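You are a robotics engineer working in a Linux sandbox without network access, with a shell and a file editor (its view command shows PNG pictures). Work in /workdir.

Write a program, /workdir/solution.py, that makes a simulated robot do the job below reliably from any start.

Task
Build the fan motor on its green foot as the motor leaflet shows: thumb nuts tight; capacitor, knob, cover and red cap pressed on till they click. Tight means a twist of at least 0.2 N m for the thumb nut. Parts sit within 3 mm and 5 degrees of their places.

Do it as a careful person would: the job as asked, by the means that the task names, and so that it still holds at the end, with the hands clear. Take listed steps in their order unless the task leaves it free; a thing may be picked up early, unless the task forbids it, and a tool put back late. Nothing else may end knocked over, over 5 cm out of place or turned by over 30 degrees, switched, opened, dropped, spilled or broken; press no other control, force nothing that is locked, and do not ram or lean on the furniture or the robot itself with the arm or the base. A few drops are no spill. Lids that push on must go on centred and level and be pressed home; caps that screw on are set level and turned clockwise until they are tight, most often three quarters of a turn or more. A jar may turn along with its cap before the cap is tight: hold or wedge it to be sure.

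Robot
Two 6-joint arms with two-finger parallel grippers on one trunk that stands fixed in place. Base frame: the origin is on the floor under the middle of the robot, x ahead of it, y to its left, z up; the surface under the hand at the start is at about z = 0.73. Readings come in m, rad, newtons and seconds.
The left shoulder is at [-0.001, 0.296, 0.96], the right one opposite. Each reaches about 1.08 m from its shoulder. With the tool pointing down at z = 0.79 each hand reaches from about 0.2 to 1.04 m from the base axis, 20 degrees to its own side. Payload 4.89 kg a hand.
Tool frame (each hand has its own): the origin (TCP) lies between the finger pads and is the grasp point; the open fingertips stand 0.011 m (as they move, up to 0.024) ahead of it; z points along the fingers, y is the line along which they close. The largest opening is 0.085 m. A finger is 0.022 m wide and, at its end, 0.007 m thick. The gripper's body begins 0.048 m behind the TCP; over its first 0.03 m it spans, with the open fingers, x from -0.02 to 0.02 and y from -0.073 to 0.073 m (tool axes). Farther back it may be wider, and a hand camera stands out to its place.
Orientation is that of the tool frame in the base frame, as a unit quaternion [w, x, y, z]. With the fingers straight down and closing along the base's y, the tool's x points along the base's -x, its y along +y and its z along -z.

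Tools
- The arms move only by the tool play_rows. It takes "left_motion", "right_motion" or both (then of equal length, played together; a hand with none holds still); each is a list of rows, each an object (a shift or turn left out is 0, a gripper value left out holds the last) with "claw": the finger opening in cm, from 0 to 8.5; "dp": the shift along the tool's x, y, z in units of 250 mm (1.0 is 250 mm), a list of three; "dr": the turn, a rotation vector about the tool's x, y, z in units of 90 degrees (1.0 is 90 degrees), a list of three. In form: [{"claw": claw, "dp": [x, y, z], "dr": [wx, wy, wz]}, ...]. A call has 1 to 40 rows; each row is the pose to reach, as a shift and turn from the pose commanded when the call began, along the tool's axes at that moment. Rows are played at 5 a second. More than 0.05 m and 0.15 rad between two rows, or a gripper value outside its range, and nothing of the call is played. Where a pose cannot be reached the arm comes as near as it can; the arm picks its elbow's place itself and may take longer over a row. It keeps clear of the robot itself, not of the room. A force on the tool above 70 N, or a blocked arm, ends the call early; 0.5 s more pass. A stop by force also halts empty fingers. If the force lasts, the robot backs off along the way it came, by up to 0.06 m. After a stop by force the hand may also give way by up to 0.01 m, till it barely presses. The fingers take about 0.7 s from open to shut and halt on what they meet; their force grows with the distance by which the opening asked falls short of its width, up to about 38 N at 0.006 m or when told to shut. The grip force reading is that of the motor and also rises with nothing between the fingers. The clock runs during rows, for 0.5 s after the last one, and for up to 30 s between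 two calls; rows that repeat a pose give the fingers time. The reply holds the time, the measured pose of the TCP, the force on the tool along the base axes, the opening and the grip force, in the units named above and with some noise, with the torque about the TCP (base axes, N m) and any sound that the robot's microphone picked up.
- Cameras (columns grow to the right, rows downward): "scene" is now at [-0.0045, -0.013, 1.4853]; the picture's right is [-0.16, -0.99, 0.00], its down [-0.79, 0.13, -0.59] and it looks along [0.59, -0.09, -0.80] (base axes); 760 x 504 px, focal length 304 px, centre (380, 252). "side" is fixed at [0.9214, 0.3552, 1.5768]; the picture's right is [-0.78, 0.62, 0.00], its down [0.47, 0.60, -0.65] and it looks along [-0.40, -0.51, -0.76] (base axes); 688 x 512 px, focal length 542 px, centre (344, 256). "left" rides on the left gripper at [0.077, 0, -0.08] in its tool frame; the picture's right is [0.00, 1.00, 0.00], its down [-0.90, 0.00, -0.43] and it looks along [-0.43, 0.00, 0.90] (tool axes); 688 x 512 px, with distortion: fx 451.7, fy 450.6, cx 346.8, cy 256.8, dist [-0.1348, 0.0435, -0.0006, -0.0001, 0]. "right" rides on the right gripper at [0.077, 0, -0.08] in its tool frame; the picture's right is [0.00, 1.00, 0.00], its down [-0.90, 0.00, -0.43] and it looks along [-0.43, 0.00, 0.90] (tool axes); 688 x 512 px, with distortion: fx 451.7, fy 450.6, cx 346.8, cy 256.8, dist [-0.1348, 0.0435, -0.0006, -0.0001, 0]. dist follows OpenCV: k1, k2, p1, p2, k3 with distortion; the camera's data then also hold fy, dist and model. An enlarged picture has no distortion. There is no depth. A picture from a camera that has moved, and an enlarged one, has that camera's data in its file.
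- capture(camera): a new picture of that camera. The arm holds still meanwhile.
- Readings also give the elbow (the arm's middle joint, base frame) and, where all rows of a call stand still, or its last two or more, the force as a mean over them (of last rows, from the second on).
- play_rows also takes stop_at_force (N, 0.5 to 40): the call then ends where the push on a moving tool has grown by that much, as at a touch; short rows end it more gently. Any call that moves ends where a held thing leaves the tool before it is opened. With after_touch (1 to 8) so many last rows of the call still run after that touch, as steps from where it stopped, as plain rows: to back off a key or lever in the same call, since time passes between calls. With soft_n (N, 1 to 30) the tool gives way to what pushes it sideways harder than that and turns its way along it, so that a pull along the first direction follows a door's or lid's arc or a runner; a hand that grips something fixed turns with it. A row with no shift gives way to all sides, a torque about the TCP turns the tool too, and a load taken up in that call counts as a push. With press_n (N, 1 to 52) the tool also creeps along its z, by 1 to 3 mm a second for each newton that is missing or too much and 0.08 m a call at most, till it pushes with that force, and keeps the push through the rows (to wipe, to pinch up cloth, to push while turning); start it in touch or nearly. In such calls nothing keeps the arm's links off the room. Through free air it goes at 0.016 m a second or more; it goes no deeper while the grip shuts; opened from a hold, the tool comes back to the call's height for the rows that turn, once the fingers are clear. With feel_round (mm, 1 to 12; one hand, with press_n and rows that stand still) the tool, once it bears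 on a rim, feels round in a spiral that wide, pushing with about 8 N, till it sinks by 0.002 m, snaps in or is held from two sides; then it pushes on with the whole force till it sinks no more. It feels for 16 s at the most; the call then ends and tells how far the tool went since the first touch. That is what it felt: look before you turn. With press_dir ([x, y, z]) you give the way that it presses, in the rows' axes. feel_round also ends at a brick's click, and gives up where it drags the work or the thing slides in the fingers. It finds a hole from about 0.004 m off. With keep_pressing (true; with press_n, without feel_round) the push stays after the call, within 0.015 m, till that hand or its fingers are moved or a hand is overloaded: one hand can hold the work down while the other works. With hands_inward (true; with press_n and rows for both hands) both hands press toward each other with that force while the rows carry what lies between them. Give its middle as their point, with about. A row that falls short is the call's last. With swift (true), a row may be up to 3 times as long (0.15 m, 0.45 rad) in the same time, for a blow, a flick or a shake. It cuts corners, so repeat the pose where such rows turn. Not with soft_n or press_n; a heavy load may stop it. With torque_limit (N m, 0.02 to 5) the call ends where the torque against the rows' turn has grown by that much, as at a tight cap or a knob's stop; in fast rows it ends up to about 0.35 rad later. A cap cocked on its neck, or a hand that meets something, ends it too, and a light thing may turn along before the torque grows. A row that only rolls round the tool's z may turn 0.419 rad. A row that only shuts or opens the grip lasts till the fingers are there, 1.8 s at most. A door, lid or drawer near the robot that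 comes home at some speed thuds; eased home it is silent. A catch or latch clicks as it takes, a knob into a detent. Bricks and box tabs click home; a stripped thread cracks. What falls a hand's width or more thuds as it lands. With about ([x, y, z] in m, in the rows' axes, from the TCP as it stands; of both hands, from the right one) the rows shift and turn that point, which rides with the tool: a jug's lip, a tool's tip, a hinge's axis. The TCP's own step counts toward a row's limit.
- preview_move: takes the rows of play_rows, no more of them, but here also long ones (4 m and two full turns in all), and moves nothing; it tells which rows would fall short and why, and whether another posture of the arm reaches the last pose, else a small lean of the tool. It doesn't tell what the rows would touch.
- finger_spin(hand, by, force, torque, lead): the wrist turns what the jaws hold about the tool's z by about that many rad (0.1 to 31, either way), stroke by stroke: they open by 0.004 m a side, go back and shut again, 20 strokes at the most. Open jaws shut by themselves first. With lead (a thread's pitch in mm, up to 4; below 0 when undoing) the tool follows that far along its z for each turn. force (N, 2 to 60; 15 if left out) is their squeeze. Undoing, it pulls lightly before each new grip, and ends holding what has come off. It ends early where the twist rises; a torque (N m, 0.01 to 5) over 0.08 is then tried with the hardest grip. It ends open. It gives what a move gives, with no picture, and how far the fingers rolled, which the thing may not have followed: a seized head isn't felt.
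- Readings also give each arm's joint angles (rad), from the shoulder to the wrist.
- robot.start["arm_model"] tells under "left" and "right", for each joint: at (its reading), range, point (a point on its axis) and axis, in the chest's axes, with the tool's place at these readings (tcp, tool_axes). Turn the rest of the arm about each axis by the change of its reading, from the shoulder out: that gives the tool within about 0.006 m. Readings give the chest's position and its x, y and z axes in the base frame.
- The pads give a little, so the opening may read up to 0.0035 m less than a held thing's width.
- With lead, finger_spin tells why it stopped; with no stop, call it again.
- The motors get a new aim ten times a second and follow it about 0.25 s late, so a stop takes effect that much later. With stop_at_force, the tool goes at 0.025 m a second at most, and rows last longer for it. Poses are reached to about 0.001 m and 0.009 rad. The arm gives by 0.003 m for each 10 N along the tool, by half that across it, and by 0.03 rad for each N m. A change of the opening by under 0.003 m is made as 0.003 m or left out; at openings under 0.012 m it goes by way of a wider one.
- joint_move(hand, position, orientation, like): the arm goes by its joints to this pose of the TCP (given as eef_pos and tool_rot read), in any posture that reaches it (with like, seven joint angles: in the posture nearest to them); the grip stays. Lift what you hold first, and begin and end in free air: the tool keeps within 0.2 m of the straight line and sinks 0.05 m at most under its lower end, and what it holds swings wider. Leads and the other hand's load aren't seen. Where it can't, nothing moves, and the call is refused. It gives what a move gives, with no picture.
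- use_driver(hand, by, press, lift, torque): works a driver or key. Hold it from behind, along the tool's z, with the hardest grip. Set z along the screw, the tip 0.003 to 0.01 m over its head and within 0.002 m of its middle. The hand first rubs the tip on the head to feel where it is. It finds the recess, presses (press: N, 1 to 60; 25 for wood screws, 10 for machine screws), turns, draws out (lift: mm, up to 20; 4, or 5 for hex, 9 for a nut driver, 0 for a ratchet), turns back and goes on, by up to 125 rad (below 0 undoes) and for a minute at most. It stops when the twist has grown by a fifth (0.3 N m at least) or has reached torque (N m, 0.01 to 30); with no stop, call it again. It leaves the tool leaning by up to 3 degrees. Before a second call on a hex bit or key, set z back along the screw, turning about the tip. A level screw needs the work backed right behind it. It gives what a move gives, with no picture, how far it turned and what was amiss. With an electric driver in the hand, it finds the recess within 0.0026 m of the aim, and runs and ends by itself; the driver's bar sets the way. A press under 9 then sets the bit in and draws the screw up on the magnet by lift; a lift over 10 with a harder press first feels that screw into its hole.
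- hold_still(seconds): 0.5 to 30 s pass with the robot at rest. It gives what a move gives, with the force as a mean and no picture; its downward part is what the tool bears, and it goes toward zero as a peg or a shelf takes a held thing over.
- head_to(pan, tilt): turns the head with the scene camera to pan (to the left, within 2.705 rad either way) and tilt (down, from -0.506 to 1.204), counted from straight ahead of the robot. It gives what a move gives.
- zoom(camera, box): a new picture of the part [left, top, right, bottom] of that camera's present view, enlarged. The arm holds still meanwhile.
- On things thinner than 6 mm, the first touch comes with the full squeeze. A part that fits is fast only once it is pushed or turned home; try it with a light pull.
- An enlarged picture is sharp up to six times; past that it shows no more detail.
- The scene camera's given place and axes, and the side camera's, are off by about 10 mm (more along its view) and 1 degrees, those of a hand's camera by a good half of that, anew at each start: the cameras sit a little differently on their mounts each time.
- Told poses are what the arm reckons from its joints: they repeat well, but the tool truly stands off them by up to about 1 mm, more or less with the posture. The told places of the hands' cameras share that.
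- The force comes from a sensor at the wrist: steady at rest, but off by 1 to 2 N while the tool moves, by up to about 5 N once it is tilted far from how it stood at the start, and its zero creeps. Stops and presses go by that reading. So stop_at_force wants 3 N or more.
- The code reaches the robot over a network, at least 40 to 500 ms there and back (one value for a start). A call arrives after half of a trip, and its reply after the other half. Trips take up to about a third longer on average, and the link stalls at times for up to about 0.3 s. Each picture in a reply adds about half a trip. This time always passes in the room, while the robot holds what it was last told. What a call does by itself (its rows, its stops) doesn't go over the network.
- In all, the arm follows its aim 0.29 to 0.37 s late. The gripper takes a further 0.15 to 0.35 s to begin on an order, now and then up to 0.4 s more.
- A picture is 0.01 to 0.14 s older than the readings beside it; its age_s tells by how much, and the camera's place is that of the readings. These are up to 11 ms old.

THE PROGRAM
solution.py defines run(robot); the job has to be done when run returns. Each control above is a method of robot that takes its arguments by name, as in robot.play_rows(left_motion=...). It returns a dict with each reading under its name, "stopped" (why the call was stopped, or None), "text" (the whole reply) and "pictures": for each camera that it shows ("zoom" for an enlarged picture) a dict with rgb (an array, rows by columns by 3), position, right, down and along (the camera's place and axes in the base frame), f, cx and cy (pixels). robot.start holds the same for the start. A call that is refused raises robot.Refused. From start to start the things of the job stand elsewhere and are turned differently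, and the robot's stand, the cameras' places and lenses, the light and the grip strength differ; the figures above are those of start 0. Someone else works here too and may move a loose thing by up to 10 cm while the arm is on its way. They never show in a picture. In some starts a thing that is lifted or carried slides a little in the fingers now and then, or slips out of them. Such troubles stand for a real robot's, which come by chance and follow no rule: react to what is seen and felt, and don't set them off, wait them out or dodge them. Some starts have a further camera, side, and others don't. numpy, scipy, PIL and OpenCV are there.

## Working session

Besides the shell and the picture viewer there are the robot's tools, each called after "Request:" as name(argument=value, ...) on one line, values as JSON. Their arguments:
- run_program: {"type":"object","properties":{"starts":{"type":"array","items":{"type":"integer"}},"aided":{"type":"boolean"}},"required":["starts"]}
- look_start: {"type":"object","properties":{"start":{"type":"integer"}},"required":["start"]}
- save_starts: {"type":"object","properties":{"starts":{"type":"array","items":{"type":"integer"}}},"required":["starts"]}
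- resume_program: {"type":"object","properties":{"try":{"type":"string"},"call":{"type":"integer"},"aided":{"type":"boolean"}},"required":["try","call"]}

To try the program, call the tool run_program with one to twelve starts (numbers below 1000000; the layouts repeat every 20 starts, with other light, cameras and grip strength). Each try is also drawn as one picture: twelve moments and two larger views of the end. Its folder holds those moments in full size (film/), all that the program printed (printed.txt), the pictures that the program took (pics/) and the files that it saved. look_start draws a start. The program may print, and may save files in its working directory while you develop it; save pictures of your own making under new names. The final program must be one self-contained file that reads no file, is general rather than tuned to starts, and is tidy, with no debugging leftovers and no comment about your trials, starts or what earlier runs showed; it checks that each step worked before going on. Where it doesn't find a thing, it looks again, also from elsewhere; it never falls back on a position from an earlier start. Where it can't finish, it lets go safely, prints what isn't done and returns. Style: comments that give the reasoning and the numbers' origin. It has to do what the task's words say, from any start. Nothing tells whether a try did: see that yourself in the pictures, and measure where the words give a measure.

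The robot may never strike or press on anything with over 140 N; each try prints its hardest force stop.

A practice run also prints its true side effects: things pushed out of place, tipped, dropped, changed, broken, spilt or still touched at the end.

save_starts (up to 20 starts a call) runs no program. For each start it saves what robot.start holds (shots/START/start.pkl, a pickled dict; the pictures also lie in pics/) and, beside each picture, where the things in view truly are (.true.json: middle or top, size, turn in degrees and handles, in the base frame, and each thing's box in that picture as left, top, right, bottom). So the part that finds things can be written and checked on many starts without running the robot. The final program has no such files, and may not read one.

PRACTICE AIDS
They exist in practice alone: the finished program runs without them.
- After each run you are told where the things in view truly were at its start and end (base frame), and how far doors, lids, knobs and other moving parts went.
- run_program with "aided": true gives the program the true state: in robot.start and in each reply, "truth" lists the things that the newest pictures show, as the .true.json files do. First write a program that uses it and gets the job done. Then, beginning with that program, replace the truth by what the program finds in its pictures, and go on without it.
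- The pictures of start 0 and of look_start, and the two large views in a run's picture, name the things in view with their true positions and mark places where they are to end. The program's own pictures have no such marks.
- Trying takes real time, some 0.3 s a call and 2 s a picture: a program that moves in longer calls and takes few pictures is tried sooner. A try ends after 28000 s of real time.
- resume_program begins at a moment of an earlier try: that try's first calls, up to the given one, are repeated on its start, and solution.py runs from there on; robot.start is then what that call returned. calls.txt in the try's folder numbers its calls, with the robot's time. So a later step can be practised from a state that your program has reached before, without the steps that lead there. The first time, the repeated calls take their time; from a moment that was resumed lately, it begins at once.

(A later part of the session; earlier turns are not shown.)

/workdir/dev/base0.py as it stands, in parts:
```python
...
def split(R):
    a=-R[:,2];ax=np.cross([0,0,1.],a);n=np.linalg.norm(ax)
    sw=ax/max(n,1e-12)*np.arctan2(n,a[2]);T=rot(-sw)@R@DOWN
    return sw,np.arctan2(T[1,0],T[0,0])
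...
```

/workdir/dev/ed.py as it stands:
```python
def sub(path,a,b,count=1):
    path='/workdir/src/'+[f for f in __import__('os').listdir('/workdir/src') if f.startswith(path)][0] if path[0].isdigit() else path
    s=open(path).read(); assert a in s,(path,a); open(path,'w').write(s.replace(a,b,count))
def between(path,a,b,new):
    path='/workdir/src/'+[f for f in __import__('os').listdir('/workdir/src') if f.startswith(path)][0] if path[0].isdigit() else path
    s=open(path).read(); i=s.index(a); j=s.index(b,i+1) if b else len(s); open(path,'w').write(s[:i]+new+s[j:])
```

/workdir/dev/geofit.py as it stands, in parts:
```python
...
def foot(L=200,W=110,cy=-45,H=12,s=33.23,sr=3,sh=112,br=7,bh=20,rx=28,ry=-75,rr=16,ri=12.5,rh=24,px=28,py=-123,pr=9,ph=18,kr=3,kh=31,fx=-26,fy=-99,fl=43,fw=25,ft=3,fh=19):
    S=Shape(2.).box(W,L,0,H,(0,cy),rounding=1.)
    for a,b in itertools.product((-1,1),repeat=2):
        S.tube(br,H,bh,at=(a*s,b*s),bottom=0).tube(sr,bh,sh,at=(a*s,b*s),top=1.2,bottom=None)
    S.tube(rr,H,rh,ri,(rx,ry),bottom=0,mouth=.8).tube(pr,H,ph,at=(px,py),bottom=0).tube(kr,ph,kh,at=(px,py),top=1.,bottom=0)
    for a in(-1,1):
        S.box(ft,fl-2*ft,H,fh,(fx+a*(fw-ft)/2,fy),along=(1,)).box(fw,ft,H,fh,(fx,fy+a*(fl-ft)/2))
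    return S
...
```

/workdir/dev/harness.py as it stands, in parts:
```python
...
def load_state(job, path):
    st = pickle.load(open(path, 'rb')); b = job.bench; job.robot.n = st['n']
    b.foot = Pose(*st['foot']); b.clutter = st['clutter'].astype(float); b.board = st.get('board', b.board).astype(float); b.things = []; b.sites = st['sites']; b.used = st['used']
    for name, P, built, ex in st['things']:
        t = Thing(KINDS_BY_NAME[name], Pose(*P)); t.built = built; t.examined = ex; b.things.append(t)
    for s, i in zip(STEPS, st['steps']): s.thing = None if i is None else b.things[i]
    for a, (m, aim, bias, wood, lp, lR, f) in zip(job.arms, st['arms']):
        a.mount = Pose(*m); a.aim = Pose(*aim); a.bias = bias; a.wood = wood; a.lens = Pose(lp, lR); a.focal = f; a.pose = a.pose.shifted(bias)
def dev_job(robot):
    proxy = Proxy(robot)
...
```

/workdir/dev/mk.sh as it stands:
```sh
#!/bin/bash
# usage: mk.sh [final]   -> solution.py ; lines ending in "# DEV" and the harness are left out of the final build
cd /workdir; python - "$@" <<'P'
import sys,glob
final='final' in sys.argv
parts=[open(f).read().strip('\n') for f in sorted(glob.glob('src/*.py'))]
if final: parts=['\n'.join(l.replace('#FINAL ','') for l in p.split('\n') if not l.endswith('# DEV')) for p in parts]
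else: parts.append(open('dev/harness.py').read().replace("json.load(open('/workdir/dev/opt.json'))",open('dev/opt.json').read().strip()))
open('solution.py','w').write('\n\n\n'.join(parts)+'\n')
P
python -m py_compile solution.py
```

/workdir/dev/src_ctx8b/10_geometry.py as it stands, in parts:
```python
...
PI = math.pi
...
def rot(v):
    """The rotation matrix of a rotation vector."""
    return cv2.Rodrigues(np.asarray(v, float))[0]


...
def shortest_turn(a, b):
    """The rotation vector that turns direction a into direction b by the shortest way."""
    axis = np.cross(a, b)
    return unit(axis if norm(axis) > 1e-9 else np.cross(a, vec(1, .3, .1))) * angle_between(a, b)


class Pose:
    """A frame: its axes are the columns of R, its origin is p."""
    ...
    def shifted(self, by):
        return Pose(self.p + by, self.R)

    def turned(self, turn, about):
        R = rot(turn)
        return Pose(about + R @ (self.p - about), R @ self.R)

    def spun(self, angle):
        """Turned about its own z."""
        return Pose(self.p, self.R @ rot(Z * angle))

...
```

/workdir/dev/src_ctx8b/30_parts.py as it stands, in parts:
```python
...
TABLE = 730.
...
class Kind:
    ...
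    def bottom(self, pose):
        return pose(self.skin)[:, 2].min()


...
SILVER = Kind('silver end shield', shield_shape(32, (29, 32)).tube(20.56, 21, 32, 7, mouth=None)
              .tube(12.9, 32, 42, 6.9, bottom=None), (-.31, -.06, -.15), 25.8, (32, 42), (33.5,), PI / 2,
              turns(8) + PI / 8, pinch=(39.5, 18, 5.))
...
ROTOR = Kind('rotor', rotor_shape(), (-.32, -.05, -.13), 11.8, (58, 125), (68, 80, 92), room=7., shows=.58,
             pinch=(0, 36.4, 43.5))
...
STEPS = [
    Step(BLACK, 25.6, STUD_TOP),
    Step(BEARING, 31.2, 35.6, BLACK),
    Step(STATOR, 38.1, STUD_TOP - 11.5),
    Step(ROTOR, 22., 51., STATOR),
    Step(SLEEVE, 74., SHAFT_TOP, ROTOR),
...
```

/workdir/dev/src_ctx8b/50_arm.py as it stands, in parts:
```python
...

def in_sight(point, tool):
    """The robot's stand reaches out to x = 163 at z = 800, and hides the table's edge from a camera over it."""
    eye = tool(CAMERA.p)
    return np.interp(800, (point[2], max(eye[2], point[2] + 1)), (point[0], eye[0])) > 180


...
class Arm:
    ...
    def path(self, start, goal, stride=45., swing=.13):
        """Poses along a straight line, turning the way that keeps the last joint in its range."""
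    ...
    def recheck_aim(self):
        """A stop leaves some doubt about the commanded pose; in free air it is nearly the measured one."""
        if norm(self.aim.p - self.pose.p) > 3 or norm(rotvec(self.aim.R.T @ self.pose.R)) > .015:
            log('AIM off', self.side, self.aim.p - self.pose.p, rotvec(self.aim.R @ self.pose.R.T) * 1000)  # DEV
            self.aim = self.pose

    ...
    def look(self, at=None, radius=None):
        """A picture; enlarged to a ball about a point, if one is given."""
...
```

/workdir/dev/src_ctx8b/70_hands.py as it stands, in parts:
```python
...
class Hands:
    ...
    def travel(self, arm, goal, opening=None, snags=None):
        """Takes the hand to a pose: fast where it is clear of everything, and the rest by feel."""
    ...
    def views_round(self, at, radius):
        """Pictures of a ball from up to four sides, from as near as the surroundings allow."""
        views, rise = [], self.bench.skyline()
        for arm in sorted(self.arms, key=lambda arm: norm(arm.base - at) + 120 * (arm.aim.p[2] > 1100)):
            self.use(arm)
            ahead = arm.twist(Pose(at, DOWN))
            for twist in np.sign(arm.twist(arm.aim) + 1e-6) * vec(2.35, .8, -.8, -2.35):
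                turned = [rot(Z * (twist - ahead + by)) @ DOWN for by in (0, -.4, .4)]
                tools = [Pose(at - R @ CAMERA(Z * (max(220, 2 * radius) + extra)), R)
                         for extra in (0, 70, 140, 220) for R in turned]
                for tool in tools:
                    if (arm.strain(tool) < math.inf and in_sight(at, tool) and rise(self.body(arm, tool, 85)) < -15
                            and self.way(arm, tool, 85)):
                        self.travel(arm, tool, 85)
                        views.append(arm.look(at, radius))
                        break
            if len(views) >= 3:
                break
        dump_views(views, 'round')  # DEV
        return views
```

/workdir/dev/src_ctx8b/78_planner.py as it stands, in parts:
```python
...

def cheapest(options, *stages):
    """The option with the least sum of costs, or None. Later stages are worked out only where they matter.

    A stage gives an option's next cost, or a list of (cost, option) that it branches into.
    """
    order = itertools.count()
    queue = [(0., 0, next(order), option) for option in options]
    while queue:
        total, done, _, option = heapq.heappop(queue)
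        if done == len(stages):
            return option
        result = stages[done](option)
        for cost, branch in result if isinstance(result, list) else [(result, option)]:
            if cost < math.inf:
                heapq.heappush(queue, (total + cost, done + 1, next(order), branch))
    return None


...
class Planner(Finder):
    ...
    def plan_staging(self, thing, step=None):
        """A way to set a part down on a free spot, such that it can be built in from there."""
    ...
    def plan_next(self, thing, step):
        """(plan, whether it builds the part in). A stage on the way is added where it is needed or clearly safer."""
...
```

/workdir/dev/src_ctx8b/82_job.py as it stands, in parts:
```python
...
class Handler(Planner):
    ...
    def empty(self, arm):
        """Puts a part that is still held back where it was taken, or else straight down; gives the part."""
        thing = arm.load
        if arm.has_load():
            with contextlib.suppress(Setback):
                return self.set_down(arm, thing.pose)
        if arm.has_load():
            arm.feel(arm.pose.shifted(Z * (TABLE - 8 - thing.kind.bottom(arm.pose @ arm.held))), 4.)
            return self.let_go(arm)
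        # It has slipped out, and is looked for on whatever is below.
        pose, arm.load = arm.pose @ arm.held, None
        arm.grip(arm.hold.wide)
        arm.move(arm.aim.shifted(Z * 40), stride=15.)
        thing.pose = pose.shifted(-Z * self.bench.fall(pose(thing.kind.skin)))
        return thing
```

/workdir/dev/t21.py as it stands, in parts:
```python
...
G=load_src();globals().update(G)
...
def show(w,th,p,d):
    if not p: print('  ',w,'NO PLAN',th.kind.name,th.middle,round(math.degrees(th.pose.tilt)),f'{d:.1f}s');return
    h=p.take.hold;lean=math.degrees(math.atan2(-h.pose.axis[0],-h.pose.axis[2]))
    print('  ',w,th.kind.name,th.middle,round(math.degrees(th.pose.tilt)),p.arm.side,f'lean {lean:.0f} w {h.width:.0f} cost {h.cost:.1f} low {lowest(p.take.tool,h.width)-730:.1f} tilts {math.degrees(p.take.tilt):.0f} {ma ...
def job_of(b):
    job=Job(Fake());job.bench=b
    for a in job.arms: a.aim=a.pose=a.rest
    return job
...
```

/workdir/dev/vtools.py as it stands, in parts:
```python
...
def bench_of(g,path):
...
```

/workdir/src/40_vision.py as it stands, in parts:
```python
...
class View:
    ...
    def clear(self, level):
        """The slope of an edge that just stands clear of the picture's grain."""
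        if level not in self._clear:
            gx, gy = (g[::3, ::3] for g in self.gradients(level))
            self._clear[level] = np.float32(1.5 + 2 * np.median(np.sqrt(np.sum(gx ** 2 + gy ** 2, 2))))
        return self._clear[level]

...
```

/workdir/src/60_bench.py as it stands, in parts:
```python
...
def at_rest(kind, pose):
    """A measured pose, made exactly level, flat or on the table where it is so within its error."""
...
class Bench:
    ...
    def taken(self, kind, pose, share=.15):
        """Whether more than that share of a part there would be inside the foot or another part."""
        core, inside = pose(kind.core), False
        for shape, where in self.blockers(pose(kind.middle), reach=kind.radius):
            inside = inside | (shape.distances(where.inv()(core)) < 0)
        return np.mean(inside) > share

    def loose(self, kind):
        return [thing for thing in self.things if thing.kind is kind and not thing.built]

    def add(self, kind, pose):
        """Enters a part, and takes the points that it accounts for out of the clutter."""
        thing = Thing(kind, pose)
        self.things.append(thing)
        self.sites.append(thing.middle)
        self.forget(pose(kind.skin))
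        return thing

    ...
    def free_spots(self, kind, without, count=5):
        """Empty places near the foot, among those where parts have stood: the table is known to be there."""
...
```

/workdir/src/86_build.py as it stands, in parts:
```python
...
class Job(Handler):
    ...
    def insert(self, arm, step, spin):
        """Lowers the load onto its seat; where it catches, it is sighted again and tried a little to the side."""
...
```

Request:
resume_program(try="runs/024_start21", call=299)

```text
start 21: the program crashed; ended at 447 s after 0 calls; force stops 0; side effects: none; picture: runs/025_start21/film.png
truly, at the start (base frame, m): black end shield middle [0.254, 0.227, 0.742], turned -99.0 degrees; ball bearing middle [0.304, -0.234, 0.745], turned 108.0 degrees; wound stator middle [0.266, 0.073, 0.751], turned 49.0 degrees; rotor middle [0.269, 0.321, 0.792], turned 141.0 degrees; shaft sleeve middle [0.326, -0.151, 0.745], turned 101.0 degrees; ball bearing middle [0.283, -0.036, 0.735], turned 140.0 degrees; silver end shield middle [0.395, 0.23, 0.751], turned 102.0 degrees; dust collar middle [0.544, -0.037, 0.734], turned 50.0 degrees; fan wheel middle [0.579, 0.343, 0.74], turned -167.0 degrees; terminal block middle [0.539, -0.224, 0.744], turned -44.0 degrees; thumb nut middle [0.34, -0.08, 0.742], turned -1.0 degrees; thumb nut middle [0.521, -0.273, 0.747], turned -67.0 degrees; thumb nut middle [0.326, -0.291, 0.747], turned -122.0 degrees; thumb nut middle [0.551, 0.128, 0.737], turned -88.0 degrees; shaft cap middle [0.567, 0.085, 0.736], turned -66.0 degrees; capacitor middle [0.242, -0.307, 0.742], turned 157.0 degrees
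truly, at the end (base frame, m): black end shield middle [0.41, 0.091, 0.768], turned 180.0 degrees; ball bearing middle [0.409, 0.091, 0.819], turned 138.0 degrees; wound stator middle [0.409, 0.091, 0.789], turned 0.0 degrees; rotor middle [0.409, 0.091, 0.814], turned -132.0 degrees; shaft sleeve middle [0.409, 0.091, 0.809], turned 132.0 degrees; ball bearing middle [0.41, 0.091, 0.766], turned 170.0 degrees; silver end shield middle [0.395, 0.23, 0.751], turned 102.0 degrees; dust collar middle [0.544, -0.037, 0.734], turned 50.0 degrees; fan wheel middle [0.579, 0.343, 0.74], turned -167.0 degrees; terminal block middle [0.539, -0.224, 0.744], turned -44.0 degrees; thumb nut middle [0.34, -0.08, 0.742], turned -1.0 degrees; thumb nut middle [0.521, -0.273, 0.747], turned -67.0 degrees; thumb nut middle [0.326, -0.291, 0.747], turned -122.0 degrees; thumb nut middle [0.551, 0.128, 0.737], turned -88.0 degrees; shaft cap middle [0.567, 0.085, 0.736], turned -66.0 degrees; capacitor middle [0.242, -0.307, 0.742], turned 157.0 degrees
Traceback (most recent call last):
  File "solution.py", line 2453, in run
    job = Job(robot)
  File "solution.py", line 1513, in __init__
    self.arms = [Arm(robot, 'left'), Arm(robot, 'right')]
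                 ~~~^^^^^^^^^^^^^^^
  File "solution.py", line 793, in __init__
    shot = robot.start['pictures'][side]
           ~~~~~~~~~~~~~~~~~~~~~~~^^^^^^
KeyError: 'left'
```

```bash
cd /workdir && python - <<'E'
import sys;sys.path.insert(0,'dev')
from ed import *
sub('86','    job = Job(robot)\n','    #FINAL job = Job(robot)\n')
E
dev/mk.sh
```

```text
(no output)
```

Request:
resume_program(try="runs/024_start21", call=299)

```text
start 21: the program ran to its end; ended at 488 s after 28 calls; force stops 0; side effects: none; picture: runs/026_start21/film.png
truly, at the start (base frame, m): black end shield middle [0.254, 0.227, 0.742], turned -99.0 degrees; ball bearing middle [0.304, -0.234, 0.745], turned 108.0 degrees; wound stator middle [0.266, 0.073, 0.751], turned 49.0 degrees; rotor middle [0.269, 0.321, 0.792], turned 141.0 degrees; shaft sleeve middle [0.326, -0.151, 0.745], turned 101.0 degrees; ball bearing middle [0.283, -0.036, 0.735], turned 140.0 degrees; silver end shield middle [0.395, 0.23, 0.751], turned 102.0 degrees; dust collar middle [0.544, -0.037, 0.734], turned 50.0 degrees; fan wheel middle [0.579, 0.343, 0.74], turned -167.0 degrees; terminal block middle [0.539, -0.224, 0.744], turned -44.0 degrees; thumb nut middle [0.34, -0.08, 0.742], turned -1.0 degrees; thumb nut middle [0.521, -0.273, 0.747], turned -67.0 degrees; thumb nut middle [0.326, -0.291, 0.747], turned -122.0 degrees; thumb nut middle [0.551, 0.128, 0.737], turned -88.0 degrees; shaft cap middle [0.567, 0.085, 0.736], turned -66.0 degrees; capacitor middle [0.242, -0.307, 0.742], turned 157.0 degrees
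truly, at the end (base frame, m): black end shield middle [0.41, 0.091, 0.768], turned 180.0 degrees; ball bearing middle [0.409, 0.09, 0.819], turned 138.0 degrees; wound stator middle [0.409, 0.091, 0.789], turned 0.0 degrees; rotor middle [0.409, 0.091, 0.814], turned -132.0 degrees; silver end shield middle [0.41, 0.09, 0.819], turned 90.0 degrees; dust collar middle [0.544, -0.037, 0.734], turned 50.0 degrees; fan wheel middle [0.579, 0.343, 0.74], turned -167.0 degrees; terminal block middle [0.539, -0.224, 0.744], turned -44.0 degrees; thumb nut middle [0.34, -0.08, 0.742], turned -1.0 degrees; thumb nut middle [0.521, -0.273, 0.747], turned -67.0 degrees; thumb nut middle [0.326, -0.291, 0.747], turned -122.0 degrees; thumb nut middle [0.551, 0.128, 0.737], turned -88.0 degrees; shaft cap middle [0.567, 0.085, 0.736], turned -66.0 degrees; capacitor middle [0.242, -0.307, 0.742], turned 157.0 degrees; terminal cover middle [0.392, -0.274, 0.751], turned 29.0 degrees; speed knob middle [0.479, -0.349, 0.738], turned -124.0 degrees
The fan motor is built.
```

Request:
resume_program(try="runs/024_start21", call=317)

```text
start 21: the program ran to its end; ended at 2334 s after 1087 calls; force stops 0; side effects: none; picture: runs/027_start21/film.png
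truly, at the start (base frame, m): black end shield middle [0.254, 0.227, 0.742], turned -99.0 degrees; ball bearing middle [0.304, -0.234, 0.745], turned 108.0 degrees; wound stator middle [0.266, 0.073, 0.751], turned 49.0 degrees; rotor middle [0.269, 0.321, 0.792], turned 141.0 degrees; shaft sleeve middle [0.326, -0.151, 0.745], turned 101.0 degrees; ball bearing middle [0.283, -0.036, 0.735], turned 140.0 degrees; silver end shield middle [0.395, 0.23, 0.751], turned 102.0 degrees; dust collar middle [0.544, -0.037, 0.734], turned 50.0 degrees; fan wheel middle [0.579, 0.343, 0.74], turned -167.0 degrees; terminal block middle [0.539, -0.224, 0.744], turned -44.0 degrees; thumb nut middle [0.34, -0.08, 0.742], turned -1.0 degrees; thumb nut middle [0.521, -0.273, 0.747], turned -67.0 degrees; thumb nut middle [0.326, -0.291, 0.747], turned -122.0 degrees; thumb nut middle [0.551, 0.128, 0.737], turned -88.0 degrees; shaft cap middle [0.567, 0.085, 0.736], turned -66.0 degrees; capacitor middle [0.242, -0.307, 0.742], turned 157.0 degrees
truly, at the end (base frame, m): black end shield middle [0.41, 0.091, 0.768], turned 180.0 degrees; ball bearing middle [0.41, 0.09, 0.819], turned 138.0 degrees; wound stator middle [0.409, 0.091, 0.789], turned 0.0 degrees; rotor middle [0.41, 0.09, 0.814], turned -133.0 degrees; silver end shield middle [0.409, 0.091, 0.819], turned 90.0 degrees; dust collar middle [0.544, -0.037, 0.734], turned 50.0 degrees; fan wheel middle [0.579, 0.343, 0.74], turned -167.0 degrees; terminal block middle [0.539, -0.224, 0.744], turned -44.0 degrees; thumb nut middle [0.34, -0.08, 0.742], turned -1.0 degrees; thumb nut middle [0.521, -0.273, 0.747], turned -67.0 degrees; thumb nut middle [0.326, -0.291, 0.747], turned -122.0 degrees; thumb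 nut middle [0.551, 0.128, 0.737], turned -88.0 degrees; shaft cap middle [0.567, 0.085, 0.736], turned -66.0 degrees; capacitor middle [0.242, -0.307, 0.742], turned 157.0 degrees; terminal cover middle [0.392, -0.274, 0.751], turned 29.0 degrees; speed knob middle [0.479, -0.349, 0.738], turned -124.0 degrees
Setback: the left arm has no way to where it is needed.
Setback: the silver end shield was not as it had been seen.
Setback: the silver end shield was not as it had been seen.
Setback: the silver end shield was not as it had been seen.
The fan motor is built.
```

```bash
cd /workdir; W=165 dev/lg 27.21 | grep -v "^dump\|^    [a-z].*lean \[.* yaw.*zz\|^    [a-z ]* [01]\.[0-9][0-9] " | head -90
```

```text
== state 6 after call 299 t=0 real 38 cpu 1 99 99
AIM off left [ -16.98 -428.88 -230.22] [ -13.41  -18.07 -524.05]
PLAN stage silver end shield left lean -0 width 25.8 cost 0.00 tip 33.5 crowd 0.00 0.00 doubt 0.0
    take [394.19 230.96 787.71] lean [-0.  0.] yaw -10.1 
    put [370.   220.   787.71] lean [-0.  0.] yaw 0.0
hover: merit 0.01 colour 0.18 flip [-240, -196] moved [ 0.74 -0.43 42.01] [394.93 230.53 772.01] lean [-0. -0.] yaw -169.5
examine silver end shield 4 [394.19 230.96 751.  ] [(-88, 0.01, '[426.8  246.9  795.11]', 94), (-89, 0.02, '[427.98 253.9  799.44]', 92), (-89, 0.02, '[427.98 253.9 
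AIM off left [ 2.16 -9.38 12.55] [25.54 61.7  59.21]
SETBACK the left arm has no way to where it is needed
stock: missing ['silver end shield', 'thumb nut'] 
examine silver end shield 3 [ 184.62 -245.53  797.62] [(-34, 0.32, '[ 190.26 -275.68  801.4 ]', 76), (-79, 0.22, '[ 201.54 -255.15  808.21]', 105), (-88, 0.31, '[ 18
AIM off left [ 5.83 -3.04 -0.22] [  2.   4. -10.]
examine silver end shield 3 [ 181.71 -287.64  789.94] [(-69, 0.32, '[ 199.7  -266.27  815.13]', 110), (-90, 0.29, '[ 199.38 -303.46  809.89]', 71), (-99, 0.27, '[ 20
examine silver end shield 2 [173.74 -78.07 785.72] [(103, 0.56, '[ 185.31 -102.8   782.04]', 107), (88, 0.52, '[185.29 -86.65 782.11]', 107), (78, 0.53, '[190.75 -73
examine thumb nut 4 [339.52 -83.85 740.89] [(175, 1.06, '[340.07 -79.45 742.09]', 89), (175, 1.06, '[340.07 -79.45 742.09]', 89), (115, 0.85, '[340.18 -74.33 742.06]
PLAN stage silver end shield left lean -67 width 25.8 cost 2.05 tip 44.9 crowd 0.00 0.00 doubt 0.0
    take [ 219.95 -106.92  782.79] lean [20.74 38.74] yaw 0.9 
    put [394.65 255.87 774.11] lean [20.74 38.74] yaw 0.9
hover: merit 0.18 colour 0.97 flip [-82] moved [ 2.78 -1.7  -0.  ] [ 168.02 -104.5   788.23] lean [ -0.  107.2] yaw -1.8
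examine silver end shield 3 [ 185.31 -102.8   782.04] [(55, 0.38, '[193.53 -89.97 812.17]', 89), (45, 0.38, '[193.59 -86.28 814.01]', 89), (8, 0.38, '[ 192.69 -140.7
examine silver end shield 3 [ 194.15 -182.12  830.16] [(-79, 0.08, '[ 226.23 -147.51  852.53]', 115), (-84, 0.05, '[ 224.41 -180.88  877.46]', 91), (-84, 0.07, '[ 23
examine silver end shield 4 [192.44 -32.24 866.52] [(-99, 0.08, '[227.8  -65.35 913.54]', 87), (-99, 0.24, '[192.01 -41.75 910.94]', 89), (-99, 0.13, '[218.13 -15.66
SETBACK the silver end shield was not as it had been seen
stock: missing ['silver end shield', 'thumb nut'] 
examine silver end shield 3 [ 184.   -164.28  795.99] [(-92, 0.2, '[ 200.28 -199.45  812.31]', 106), (-99, 0.05, '[ 213.24 -196.54  788.42]', 107), (-99, 0.14, '[ 22
examine silver end shield 2 [173.32 -29.46 785.17] [(219, 0.77, '[181.77 -30.68 790.62]', 118), (139, 0.61, '[186.15 -59.39 783.56]', 107), (118, 0.62, '[188.08 -39.
examine thumb nut 3 [ 288.36 -480.16  739.76] [(19, 0.45, '[ 281.11 -493.95  746.4 ]', 95), (11, 0.4, '[ 281.94 -493.73  746.  ]', 95), (10, 0.36, '[ 291.29 -492.   
examine thumb nut 4 [339.76 -73.16 744.51] [(161, 1.06, '[340.07 -79.67 742.06]', 89), (161, 1.06, '[340.08 -79.68 742.06]', 89), (108, 0.85, '[340.24 -74.53 742.18]
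PLAN stage silver end shield right lean -79 width 25.8 cost 2.05 tip 47.0 crowd 0.00 0.00 doubt 0.0
    take [214.68 -25.22 788.11] lean [-23.44  36.99] yaw 3.8 
    put [351.18 224.24 769.71] lean [20.31 38.8 ] yaw -56.2
hover: merit 0.30 colour 1.00 flip [-10] moved [ 2.66 -0.27 -0.  ] [165.92 -30.99 800.53] lean [  0.1  -61.81] yaw -0.4
examine silver end shield 3 [181.77 -30.68 790.62] [(-66, 0.32, '[186.31 -52.29 836.58]', 92), (-86, 0.05, '[213.33 -61.93 815.91]', 101), (-95, 0.05, '[216.02  -1.7
examine silver end shield 4 [ 202.15 -113.03  883.28] [(-99, 0.06, '[ 235.13 -149.33  884.57]', 86), (-99, 0.07, '[ 228.18 -143.78  855.29]', 108), (-99, 0.06, '[ 23
examine silver end shield 4 [ 192.83 -140.33  840.41] [(-98, 0.07, '[ 225.26 -147.17  838.89]', 111), (-99, 0.08, '[ 228.13 -175.16  850.46]', 69), (-99, 0.07, '[ 22
examine silver end shield 4 [200.55  41.69 858.18] [(-99, 0.11, '[233.31  81.16 893.05]', 91), (-99, 0.11, '[233.31  81.16 893.05]', 91), (-99, 0.19, '[192.58  53.97
examine silver end shield 4 [201.11  -0.1  874.24] [(-99, 0.22, '[194.3  -29.12 873.26]', 89), (-99, 0.19, '[182.05 -36.03 851.31]', 86), (-99, 0.18, '[198.31 -35.72
SETBACK the silver end shield was not as it had been seen
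stock: missing ['silver end shield', 'thumb nut'] 
examine silver end shield 3 [198.89 323.3  783.97] [(-66, 0.24, '[211.03 323.94 786.88]', 71), (-70, 0.23, '[211.63 334.08 788.66]', 71), (-79, 0.24, '[211.63 314.21
examine silver end shield 4 [637.93  20.26 777.21] [(-79, 0.07, '[609.92  25.11 783.85]', 104), (-99, 0.22, '[653.63  41.74 774.34]', 87), (-99, 0.06, '[610.61  33.5
examine silver end shield 3 [183.23 177.31 795.89] [(-99, 0.04, '[218.32 212.46 804.8 ]', 107), (-99, 0.05, '[216.45 207.8  803.79]', 109), (-99, 0.06, '[212.09 211.
examine silver end shield 4 [673.48 168.76 779.93] [(-59, 0.07, '[648.55 144.49 810.38]', 101), (-68, 0.08, '[663.62 162.76 808.56]', 81), (-69, 0.04, '[642.24 156.6
examine silver end shield 3 [ 184.01 -220.93  796.6 ] [(-72, 0.31, '[ 212.17 -185.37  844.75]', 111), (-75, 0.31, '[ 211.89 -195.79  843.86]', 110), (-80, 0.31, '[ 2
examine silver end shield 2 [173.34 -39.97 785.37] [(117, 0.56, '[185.57 -68.78 782.42]', 107), (88, 0.5, '[177.74 -39.58 782.41]', 118), (86, 0.55, '[186.94 -23.09 
examine thumb nut 4 [339.45 -73.95 741.82] [(156, 1.04, '[339.87 -79.07 741.95]', 89), (155, 1.04, '[339.88 -79.07 741.96]', 89), (100, 0.82, '[339.95 -73.83 742.14]
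PLAN stage silver end shield left lean -67 width 25.8 cost 2.05 tip 44.9 crowd 0.00 0.00 doubt 0.0
    take [220.14 -64.28 783.08] lean [-22.63  38.46] yaw -0.9 
    put [332.19 226.61 774.04] lean [-0.37 44.62] yaw -30.9
hover: merit 0.18 colour 0.99 flip [-83] moved [ 1.98  0.61 -0.01] [167.48 -68.17 788.62] lean [ -0.55 107.19] yaw 0.3
examine silver end shield 3 [185.57 -68.78 782.42] [(-65, 0.07, '[222.37 -94.64 820.41]', 110), (-89, 0.08, '[ 222.04 -101.28  819.33]', 111), (-92, 0.04, '[ 216.36 
examine silver end shield 3 [ 198.57 -199.92  872.44] [(-69, 0.03, '[ 235.68 -221.87  823.36]', 89), (-71, 0.21, '[ 213.93 -177.56  866.37]', 108), (-79, 0.06, '[ 23
examine silver end shield 4 [ 198.55 -161.04  872.22] [(-89, 0.07, '[ 227.42 -168.78  848.6 ]', 112), (-96, 0.05, '[ 233.33 -196.77  850.42]', 73), (-99, 0.06, '[ 23
examine silver end shield 3 [ 175.15 -103.39  777.32] [(-15, 0.33, '[186.38 -74.4  783.33]', 108), (-54, 0.3, '[ 177.55 -138.93  801.07]', 112), (-99, 0.19, '[178.41
AIM off left [ 2.34 -2.09 -0.22] [-0.4  -4.35  2.98]
SETBACK the silver end shield was not as it had been seen
stock: missing ['silver end shield', 'thumb nut'] 
examine silver end shield 3 [181.54 -11.2  782.82] [(-82, 0.05, '[215.78 -45.77 818.57]', 101), (-84, 0.3, '[185.06 -44.87 830.99]', 93), (-99, 0.28, '[185.05 -15.15
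examine silver end shield 4 [638.34  19.64 775.97] [(-68, 0.05, '[667.56  -2.12 814.24]', 104), (-86, 0.04, '[610.53  32.98 786.1 ]', 106), (-89, 0.08, '[660.11  10.
examine silver end shield 4 [674.37 171.65 775.34] [(-84, 0.05, '[638.73 195.81 776.69]', 105), (-90, 0.08, '[657.18 180.06 802.69]', 86), (-99, 0.11, '[668.76 150.2
examine thumb nut 4 [ 414.34 -258.65  737.69] [(0, 0.0, '[ 403.9  -269.71  742.37]', 144), (0, 0.0, '[ 401.63 -261.91  746.57]', 102), (-1, 0.02, '[ 407.1  -270.67  
examine thumb nut 4 [339.04 -75.4  741.99] [(176, 1.08, '[339.87 -79.52 742.29]', 89), (175, 1.08, '[339.88 -79.52 742.27]', 89), (118, 0.84, '[340.29 -74.45 742.37]
examine silver end shield 4 [408.76  90.96 810.49] [(972, 0.97, '[408.99  91.42 819.22]', 0), (972, 0.97, '[408.99  91.42 819.22]', 0), (971, 0.97, '[408.99  91.42 8
after: merit 0.86 rel. seat [ 0.27  0.31 -0.46] tilt 0.1
```

```bash
cd /workdir && LG=1 W=260 dev/lg 27.21 "^examine" 22 | grep -v "^examine"; grep -h "AIM off" runs/024_*/log.txt | awk '{gsub(/[\[\]]/," "); m=sqrt($4*$4+$5*$5+$6*$6); r=sqrt($7*$7+$8*$8+$9*$9); if(m>8||r>30) print}' | head
```

```text
#421 [167s +2.1] play_rows {} L n=6 claw=8.50 t=553.6 p=[438.5 174.3 976.9] f=[-6.5, 35.1, -34.3] tq=[-1.67, -2.33, -2.05] w=82.6 g=0.1
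#422 [169s +1.3] zoom left
#423 [170s +0.9] preview_move {}
       left hand would fall short: row 1, 2, 3 (row 1: the arm would meet the other arm; short by 0.052 m and 0.716 rad; another posture of the arm reaches the last pose)
AIM off left [ 2.16 -9.38 12.55] [25.54 61.7  59.21]
#425 [170s +0.6] preview_move {}
       left hand would fall short: row 1, 2, 3 (row 1: the arm would meet the other arm; short by 0.052 m and 0.698 rad; another posture of the arm reaches the last pose)
#426 [171s +0.4] preview_move {}
       left hand would fall short: row 4, 5 (row 4: the arm would meet the other arm; short by 0.058 m and 0.192 rad; another posture of the arm reaches the last pose)
SETBACK the left arm has no way to where it is needed
#428 [176s +4.6] play_rows {} L n=19 claw=-1.00 t=559.4 p=[ 412.5  504.6 1171.8] f=[0.7, 0.5, -0.7] tq=[-0.08, 0.1, 0.03] w=85.1 g=0.1
#429 [178s +2.2] play_rows {} L n=8 claw=8.50 t=561.8 p=[ 491.9  316.5 1267.1] f=[0.5, 0.7, -0.4] tq=[-0.13, 0.07, 0.01] w=85.1 g=0.0
#430 [179s +1.0] zoom left
#431 [181s +1.9] play_rows {} L n=6 claw=8.50 t=564.0 p=[ 571.8  156.1 1258. ] f=[0.7, 0.6, -0.5] tq=[-0.09, 0.13, 0.02] w=85.1 g=0.1
#432 [182s +0.9] zoom left
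#433 [185s +3.0] play_rows {} L n=6 claw=8.50 t=566.3 p=[ 521.9   -6.9 1257.3] f=[0.5, 0.9, -0.5] tq=[-0.15, 0.08, 0.03] w=85.1 g=0.0
#434 [186s +1.5] zoom left
#435 [189s +2.6] play_rows {} L n=9 claw=8.50 t=567.7 p=[ 487.4   23.  1219.5] f=[1.1, -0.1, 0.0] tq=[0.01, 0.15, 0.04] w=85.1 g=0.0
       left hand out of reach, approached as far as the arm can: row 2 (row 2: the arm would meet the other arm; short by 0.027 m and 0.035 rad)
#436 [190s +1.3] zoom left
#437 [192s +1.8] play_rows {} L n=7 claw=8.50 t=568.9 p=[ 487.5   22.9 1219.6] f=[1.2, 0.0, -0.2] tq=[0.0, 0.16, 0.03] w=85.1 g=0.1
AIM off left  -0.02  1.11 -0.54    -4.13   1.77 -48.04 
AIM off left  -0.29 -0.1  -0.01     2.09   1.56 -92.02 
AIM off left  -0.54  0.68  0.03    -1.13  -0.81 -33.34 
AIM off right   0.28 -0.43 -0.06    -1.19  -1.07 -47.8  
AIM off right  -0.05 -0.54 -0.01    -1.65  -0.84 -80.95 
AIM off right   0.14  0.1  -0.43    -0.91  -0.44 -44.65 
AIM off right   0.22 -0.07  0.11     2.44  -1.08 -53.18 
AIM off left   1.07  0.86 -0.1     -0.54   0.79 -31.34 
AIM off right  0.58 0.12 0.01    -1.16   1.07 -33.66 
```

```bash
cd /workdir && cat > /tmp/e6.py <<'E'
import sys;sys.path.insert(0,'dev')
from ed import *
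sub('dev/harness.py',"a.pose = a.pose.shifted(bias)\n","a.pose = a.pose.shifted(bias); a.recheck_aim()\n")
sub('60','''        """Whether more than that share of a part there would be inside the foot or another part."""
        core, inside = pose(kind.core), False
''','''        """Whether a part there would be at the robot's stand, or over that share of it within known things."""
        core, inside = pose(kind.core), False
        if pose(kind.skin)[:, 0].min() < STAND:
            return True
''')
sub('50','''def in_sight(point, tool):
    """The robot's stand reaches out to x = 163 at z = 800, and hides the table's edge from a camera over it."""
''','''# The robot's stand reaches out to x = 163 at z = 800; this is with a margin.
STAND = 180


def in_sight(point, tool):
    """The robot's stand hides the table's edge from a camera over it."""
''')
sub('50','(point[0], eye[0])) > 180','(point[0], eye[0])) > STAND')
sub('70','''                        self.travel(arm, tool, 85)
                        views.append(arm.look(at, radius))
                        break
''','''                        with contextlib.suppress(Setback):
                            self.travel(arm, tool, 85)
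                            views.append(arm.look(at, radius))
                        break
''')
E
python /tmp/e6.py; cat > dev/t41.py <<'E'
import sys;sys.path.insert(0,'dev')
from t21 import *
b=bench_of(G,'runs/024_start21/state_6.pkl');job=job_of(b);th=b.loose(SILVER)[0];th.pose=at_rest(SILVER,Pose(*pickle.load(open('/tmp/q21.pkl','rb'))));th.examined=True
T=time.time();p,once=job.plan_next(th,STEPS[6]);show(str(once),th,p,time.time()-T)
print(p.take.hold.pose.p,p.put.frame.p,p.put.frame.tilt)
E
python dev/t41.py; python - <<'E'
import glob,pickle,numpy as np,json
m=[]
for f in glob.glob('/workdir/shots/*/pics/*.true.json'):
    for t in json.load(open(f))['things']: m.append((round(t['centre'][0]*1000-max(t['size'][:2])*500),t['name'],round(t['centre'][0]*1000),f.split('/')[3]))
print(sorted(set(m))[:12])
E
```

```text
   False silver end shield [363.7 109.9 809.4] 58 right lean -0 w 26 cost 0.0 low 59.2 tilts 58 0 crowd 0.00 0.00 1.3s
[ 0.   0.  57.7] [300. 250. 730.] 0.0
[(185, 'shaft sleeve', 195, '8'), (212, 'ball bearing', 228, '8'), (212, 'black end shield', 254, '1'), (214, 'thumb nut', 226, '8'), (224, 'wound stator', 264, '8'), (226, 'thumb nut', 238, '8'), (226, 'wound stator', 266, '1'), (230, 'black end shield', 272, '8'), (230, 'capacitor', 242, '1'), (235, 'black end shield', 277, '19'), (235, 'dust collar', 250, '19'), (247, 'rotor', 269, '1')]
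```

```bash
cd /workdir && python - <<'E'
import sys;sys.path.insert(0,'dev')
from ed import *
sub('50','''at z = 800; this is with a margin.
STAND = 180''','''at z = 800.
STAND = 163''')
sub('50','(point[0], eye[0])) > STAND','(point[0], eye[0])) > STAND + 17')
E
cat > dev/t42.py <<'E'
# chain of plans from odd attitudes in the open
import sys;sys.path.insert(0,'dev')
from t21 import *
part,of=map(int,sys.argv[1].split('/'));seen=set();todo=[]
for st in STEPS:
    if st.kind in seen or (len(sys.argv)>2 and st.kind.name.split()[0] not in sys.argv[2:]): continue
    seen.add(st.kind);k=st.kind
    for name,R in [('side',rot(Y*PI/2))]+[('side2',rot(Y*PI/2)@rot(Z*PI/2))]*(k.period==PI)+[('over',rot(Y*PI))]*(not k.plain and k is not ROTOR):
        todo.append((st,name,R))
for st,name,R in todo[part::of]:
    k=st.kind;out=[];T=time.time()
    for yaw in (.4,):
        b=bench_of(G,f'runs/024_start52/state_{STEPS.index(st)}.pkl');job=job_of(b);th=b.loose(k)[0]
        spot=b.free_spots(k,th)[0];P=Pose(R=rot(Z*yaw)@R);P=P.shifted(spot-P(k.middle));th.pose=at_rest(k,P.shifted(Z*(TABLE-k.bottom(P))))
        for n in range(4):
            p,once=job.plan_next(th,st)
            if not p: out.append('NONE');break
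            if once: out.append('build');break
            fr=p.put.frame.spun(-p.take.hold.spin)
            out.append(f'w{p.take.hold.width:.0f} {math.degrees(p.take.tilt):.0f}>{math.degrees(p.put.tilt):.0f} =>{math.degrees(fr.tilt):.0f}')
            if .1<fr.tilt<1.2: fr=fr.turned(shortest_turn(fr.axis,Z),fr(k.middle));fr=fr.shifted(Z*(TABLE-k.bottom(fr)))
            th.pose=at_rest(k,fr);b.used.append(th.middle)
    print(k.name,name,out,f'{time.time()-T:.0f}s',flush=True)
E
(timeout 500 python dev/t42.py 0/2 > /tmp/a.out 2>&1 & timeout 500 python dev/t42.py 1/2 > /tmp/b.out 2>&1; wait); cat /tmp/a.out /tmp/b.out | sort
```

```text
bearing side ['w32 0>0 =>90', 'w32 0>0 =>90', 'w32 0>0 =>90', 'w32 0>0 =>90'] 10s
black end shield over ['w41 45>45 =>90', 'w41 40>40 =>90', 'w41 40>40 =>90', 'w41 40>40 =>90'] 16s
black end shield side ['w41 40>40 =>90', 'w41 40>40 =>90', 'w41 40>40 =>90', 'w41 40>40 =>90'] 21s
capacitor over ['w25 0>0 =>180', 'w25 0>0 =>180', 'w25 0>0 =>180', 'w25 0>0 =>180'] 12s
capacitor side ['build'] 1s
collar side ['w8 0>0 =>90', 'w8 0>0 =>90', 'w30 44>46 =>0', 'build'] 5s
cover over ['w49 0>0 =>180', 'w49 0>0 =>180', 'w33 45>45 =>90', 'w33 44>46 =>0'] 3s
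cover side ['w20 0>0 =>90', 'w20 0>0 =>90', 'w33 54>36 =>0', 'build'] 4s
cover side2 ['w20 0>0 =>90', 'w20 0>0 =>90', 'w20 0>0 =>90', 'w49 0>0 =>90'] 3s
fan side ['w26 20>20 =>90', 'w26 20>20 =>90', 'w26 54>36 =>0', 'build'] 14s
knob over ['w24 0>0 =>180', 'w24 0>0 =>180', 'w24 0>0 =>180', 'w24 0>0 =>180'] 12s
knob side ['w15 0>0 =>90', 'w15 0>0 =>90', 'w24 44>46 =>0', 'build'] 8s
red cap over ['w22 0>0 =>180', 'w22 0>0 =>180', 'w22 0>0 =>180', 'w22 0>0 =>180'] 12s
red cap side ['w12 0>0 =>90', 'w12 0>0 =>90', 'w22 54>36 =>0', 'build'] 7s
rotor side ['build'] 1s
silver end shield over ['w5 0>0 =>180', 'w5 0>0 =>180', 'w5 0>0 =>180', 'w5 0>0 =>180'] 19s
silver end shield side ['w26 48>46 =>0', 'build'] 2s
sleeve side ['w20 0>0 =>90', 'w20 0>0 =>90', 'w20 0>0 =>90', 'w10 0>0 =>90'] 10s
stator side ['w81 44>46 =>0', 'build'] 3s
terminal block over ['w36 0>0 =>180', 'w36 0>0 =>180', 'w18 0>0 =>180', 'w18 0>0 =>180'] 4s
terminal block side ['w15 0>0 =>90', 'w15 0>0 =>90', 'w18 44>46 =>0', 'build'] 4s
terminal block side2 ['w15 0>0 =>90', 'w15 0>0 =>90', 'w15 0>0 =>90', 'w36 0>0 =>90'] 2s
thumb nut over ['w24 0>0 =>180', 'w24 0>0 =>180', 'w24 0>0 =>180', 'w24 0>0 =>180'] 15s
thumb nut side ['w24 0>0 =>90', 'w24 0>0 =>90', 'w24 44>46 =>0', 'build'] 7s
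```

```bash
cd /workdir && cat > dev/t43.py <<'E'
import sys;sys.path.insert(0,'dev')
from t21 import *
import collections
old=G['cheapest'];depth=[0];stats=collections.Counter()
def spy(options,*stages):
    depth[0]+=1;top=depth[0]==1
    def wrap_(i,f):
        def g(o):
            r=f(o)
            if top: stats[i,'ok' if isinstance(r,list) or r<math.inf else 'dead']+=1
            return r
        return g
    r=old(options,*[wrap_(i,f) for i,f in enumerate(stages)]);depth[0]-=1;return r
G['cheapest']=spy
for kn,R in (('bearing',rot(Y*PI/2)),('thumb nut',rot(Y*PI/2)),('thumb nut',rot(Y*PI)),('knob',rot(Y*PI)),('red cap',rot(Y*PI)),('terminal block',rot(Y*PI)),('sleeve',rot(Y*PI/2)),('capacitor',rot(Y*PI))):
    st=next(s for s in STEPS if s.kind.name==kn);k=st.kind
    b=bench_of(G,f'runs/024_start52/state_{STEPS.index(st)}.pkl');job=job_of(b);th=b.loose(k)[0]
    spot=b.free_spots(k,th)[0];P=Pose(R=rot(Z*.4)@R);P=P.shifted(spot-P(k.middle));th.pose=at_rest(k,P.shifted(Z*(TABLE-k.bottom(P))))
    stats.clear();p=job.plan_staging(th,st);show('stage',th,p,0)
    print('     ',' '.join(f'{i}:{stats[i,"ok"]}/{stats[i,"dead"]}' for i in range(9)),'foot',b.foot.p)
E
python dev/t43.py
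```

```text
   stage NO PLAN bearing [390.  -20.  745.9] 90 0.0s
      0:241/1007 1:241/0 2:12/229 3:12/0 4:12/0 5:0/0 6:0/0 7:0/0 8:0/0 foot [510.9 -60.  730.3]
   stage NO PLAN thumb nut [640.  -90.  742.4] 90 0.0s
      0:122/694 1:122/0 2:8/114 3:8/0 4:8/0 5:0/0 6:0/0 7:0/0 8:0/0 foot [510.3 -59.5 730.5]
   stage NO PLAN thumb nut [640. -90. 737.] 180 0.0s
      0:72/744 1:72/0 2:0/72 3:0/0 4:0/0 5:0/0 6:0/0 7:0/0 8:0/0 foot [510.3 -59.5 730.5]
   stage NO PLAN knob [640.  -90.  737.5] 180 0.0s
      0:72/984 1:72/0 2:0/72 3:0/0 4:0/0 5:0/0 6:0/0 7:0/0 8:0/0 foot [510.4 -60.3 730.2]
   stage NO PLAN red cap [640. -80. 736.] 180 0.0s
      0:71/745 1:71/0 2:0/71 3:0/0 4:0/0 5:0/0 6:0/0 7:0/0 8:0/0 foot [510.4 -59.3 730.3]
   stage NO PLAN terminal block [640.  -90.  737.7] 180 0.0s
      0:5/63 1:5/0 2:0/5 3:0/0 4:0/0 5:0/0 6:0/0 7:0/0 8:0/0 foot [508.7 -60.1 731.3]
   stage NO PLAN sleeve [390.  -30.  739.7] 90 0.0s
      0:179/781 1:179/0 2:9/170 3:9/0 4:9/0 5:0/0 6:0/0 7:0/0 8:0/0 foot [509.8 -59.  730.2]
   stage NO PLAN capacitor [390.  170.  756.1] 180 0.0s
      0:67/1181 1:67/0 2:0/67 3:0/0 4:0/0 5:0/0 6:0/0 7:0/0 8:0/0 foot [510.4 -59.5 730.5]
```

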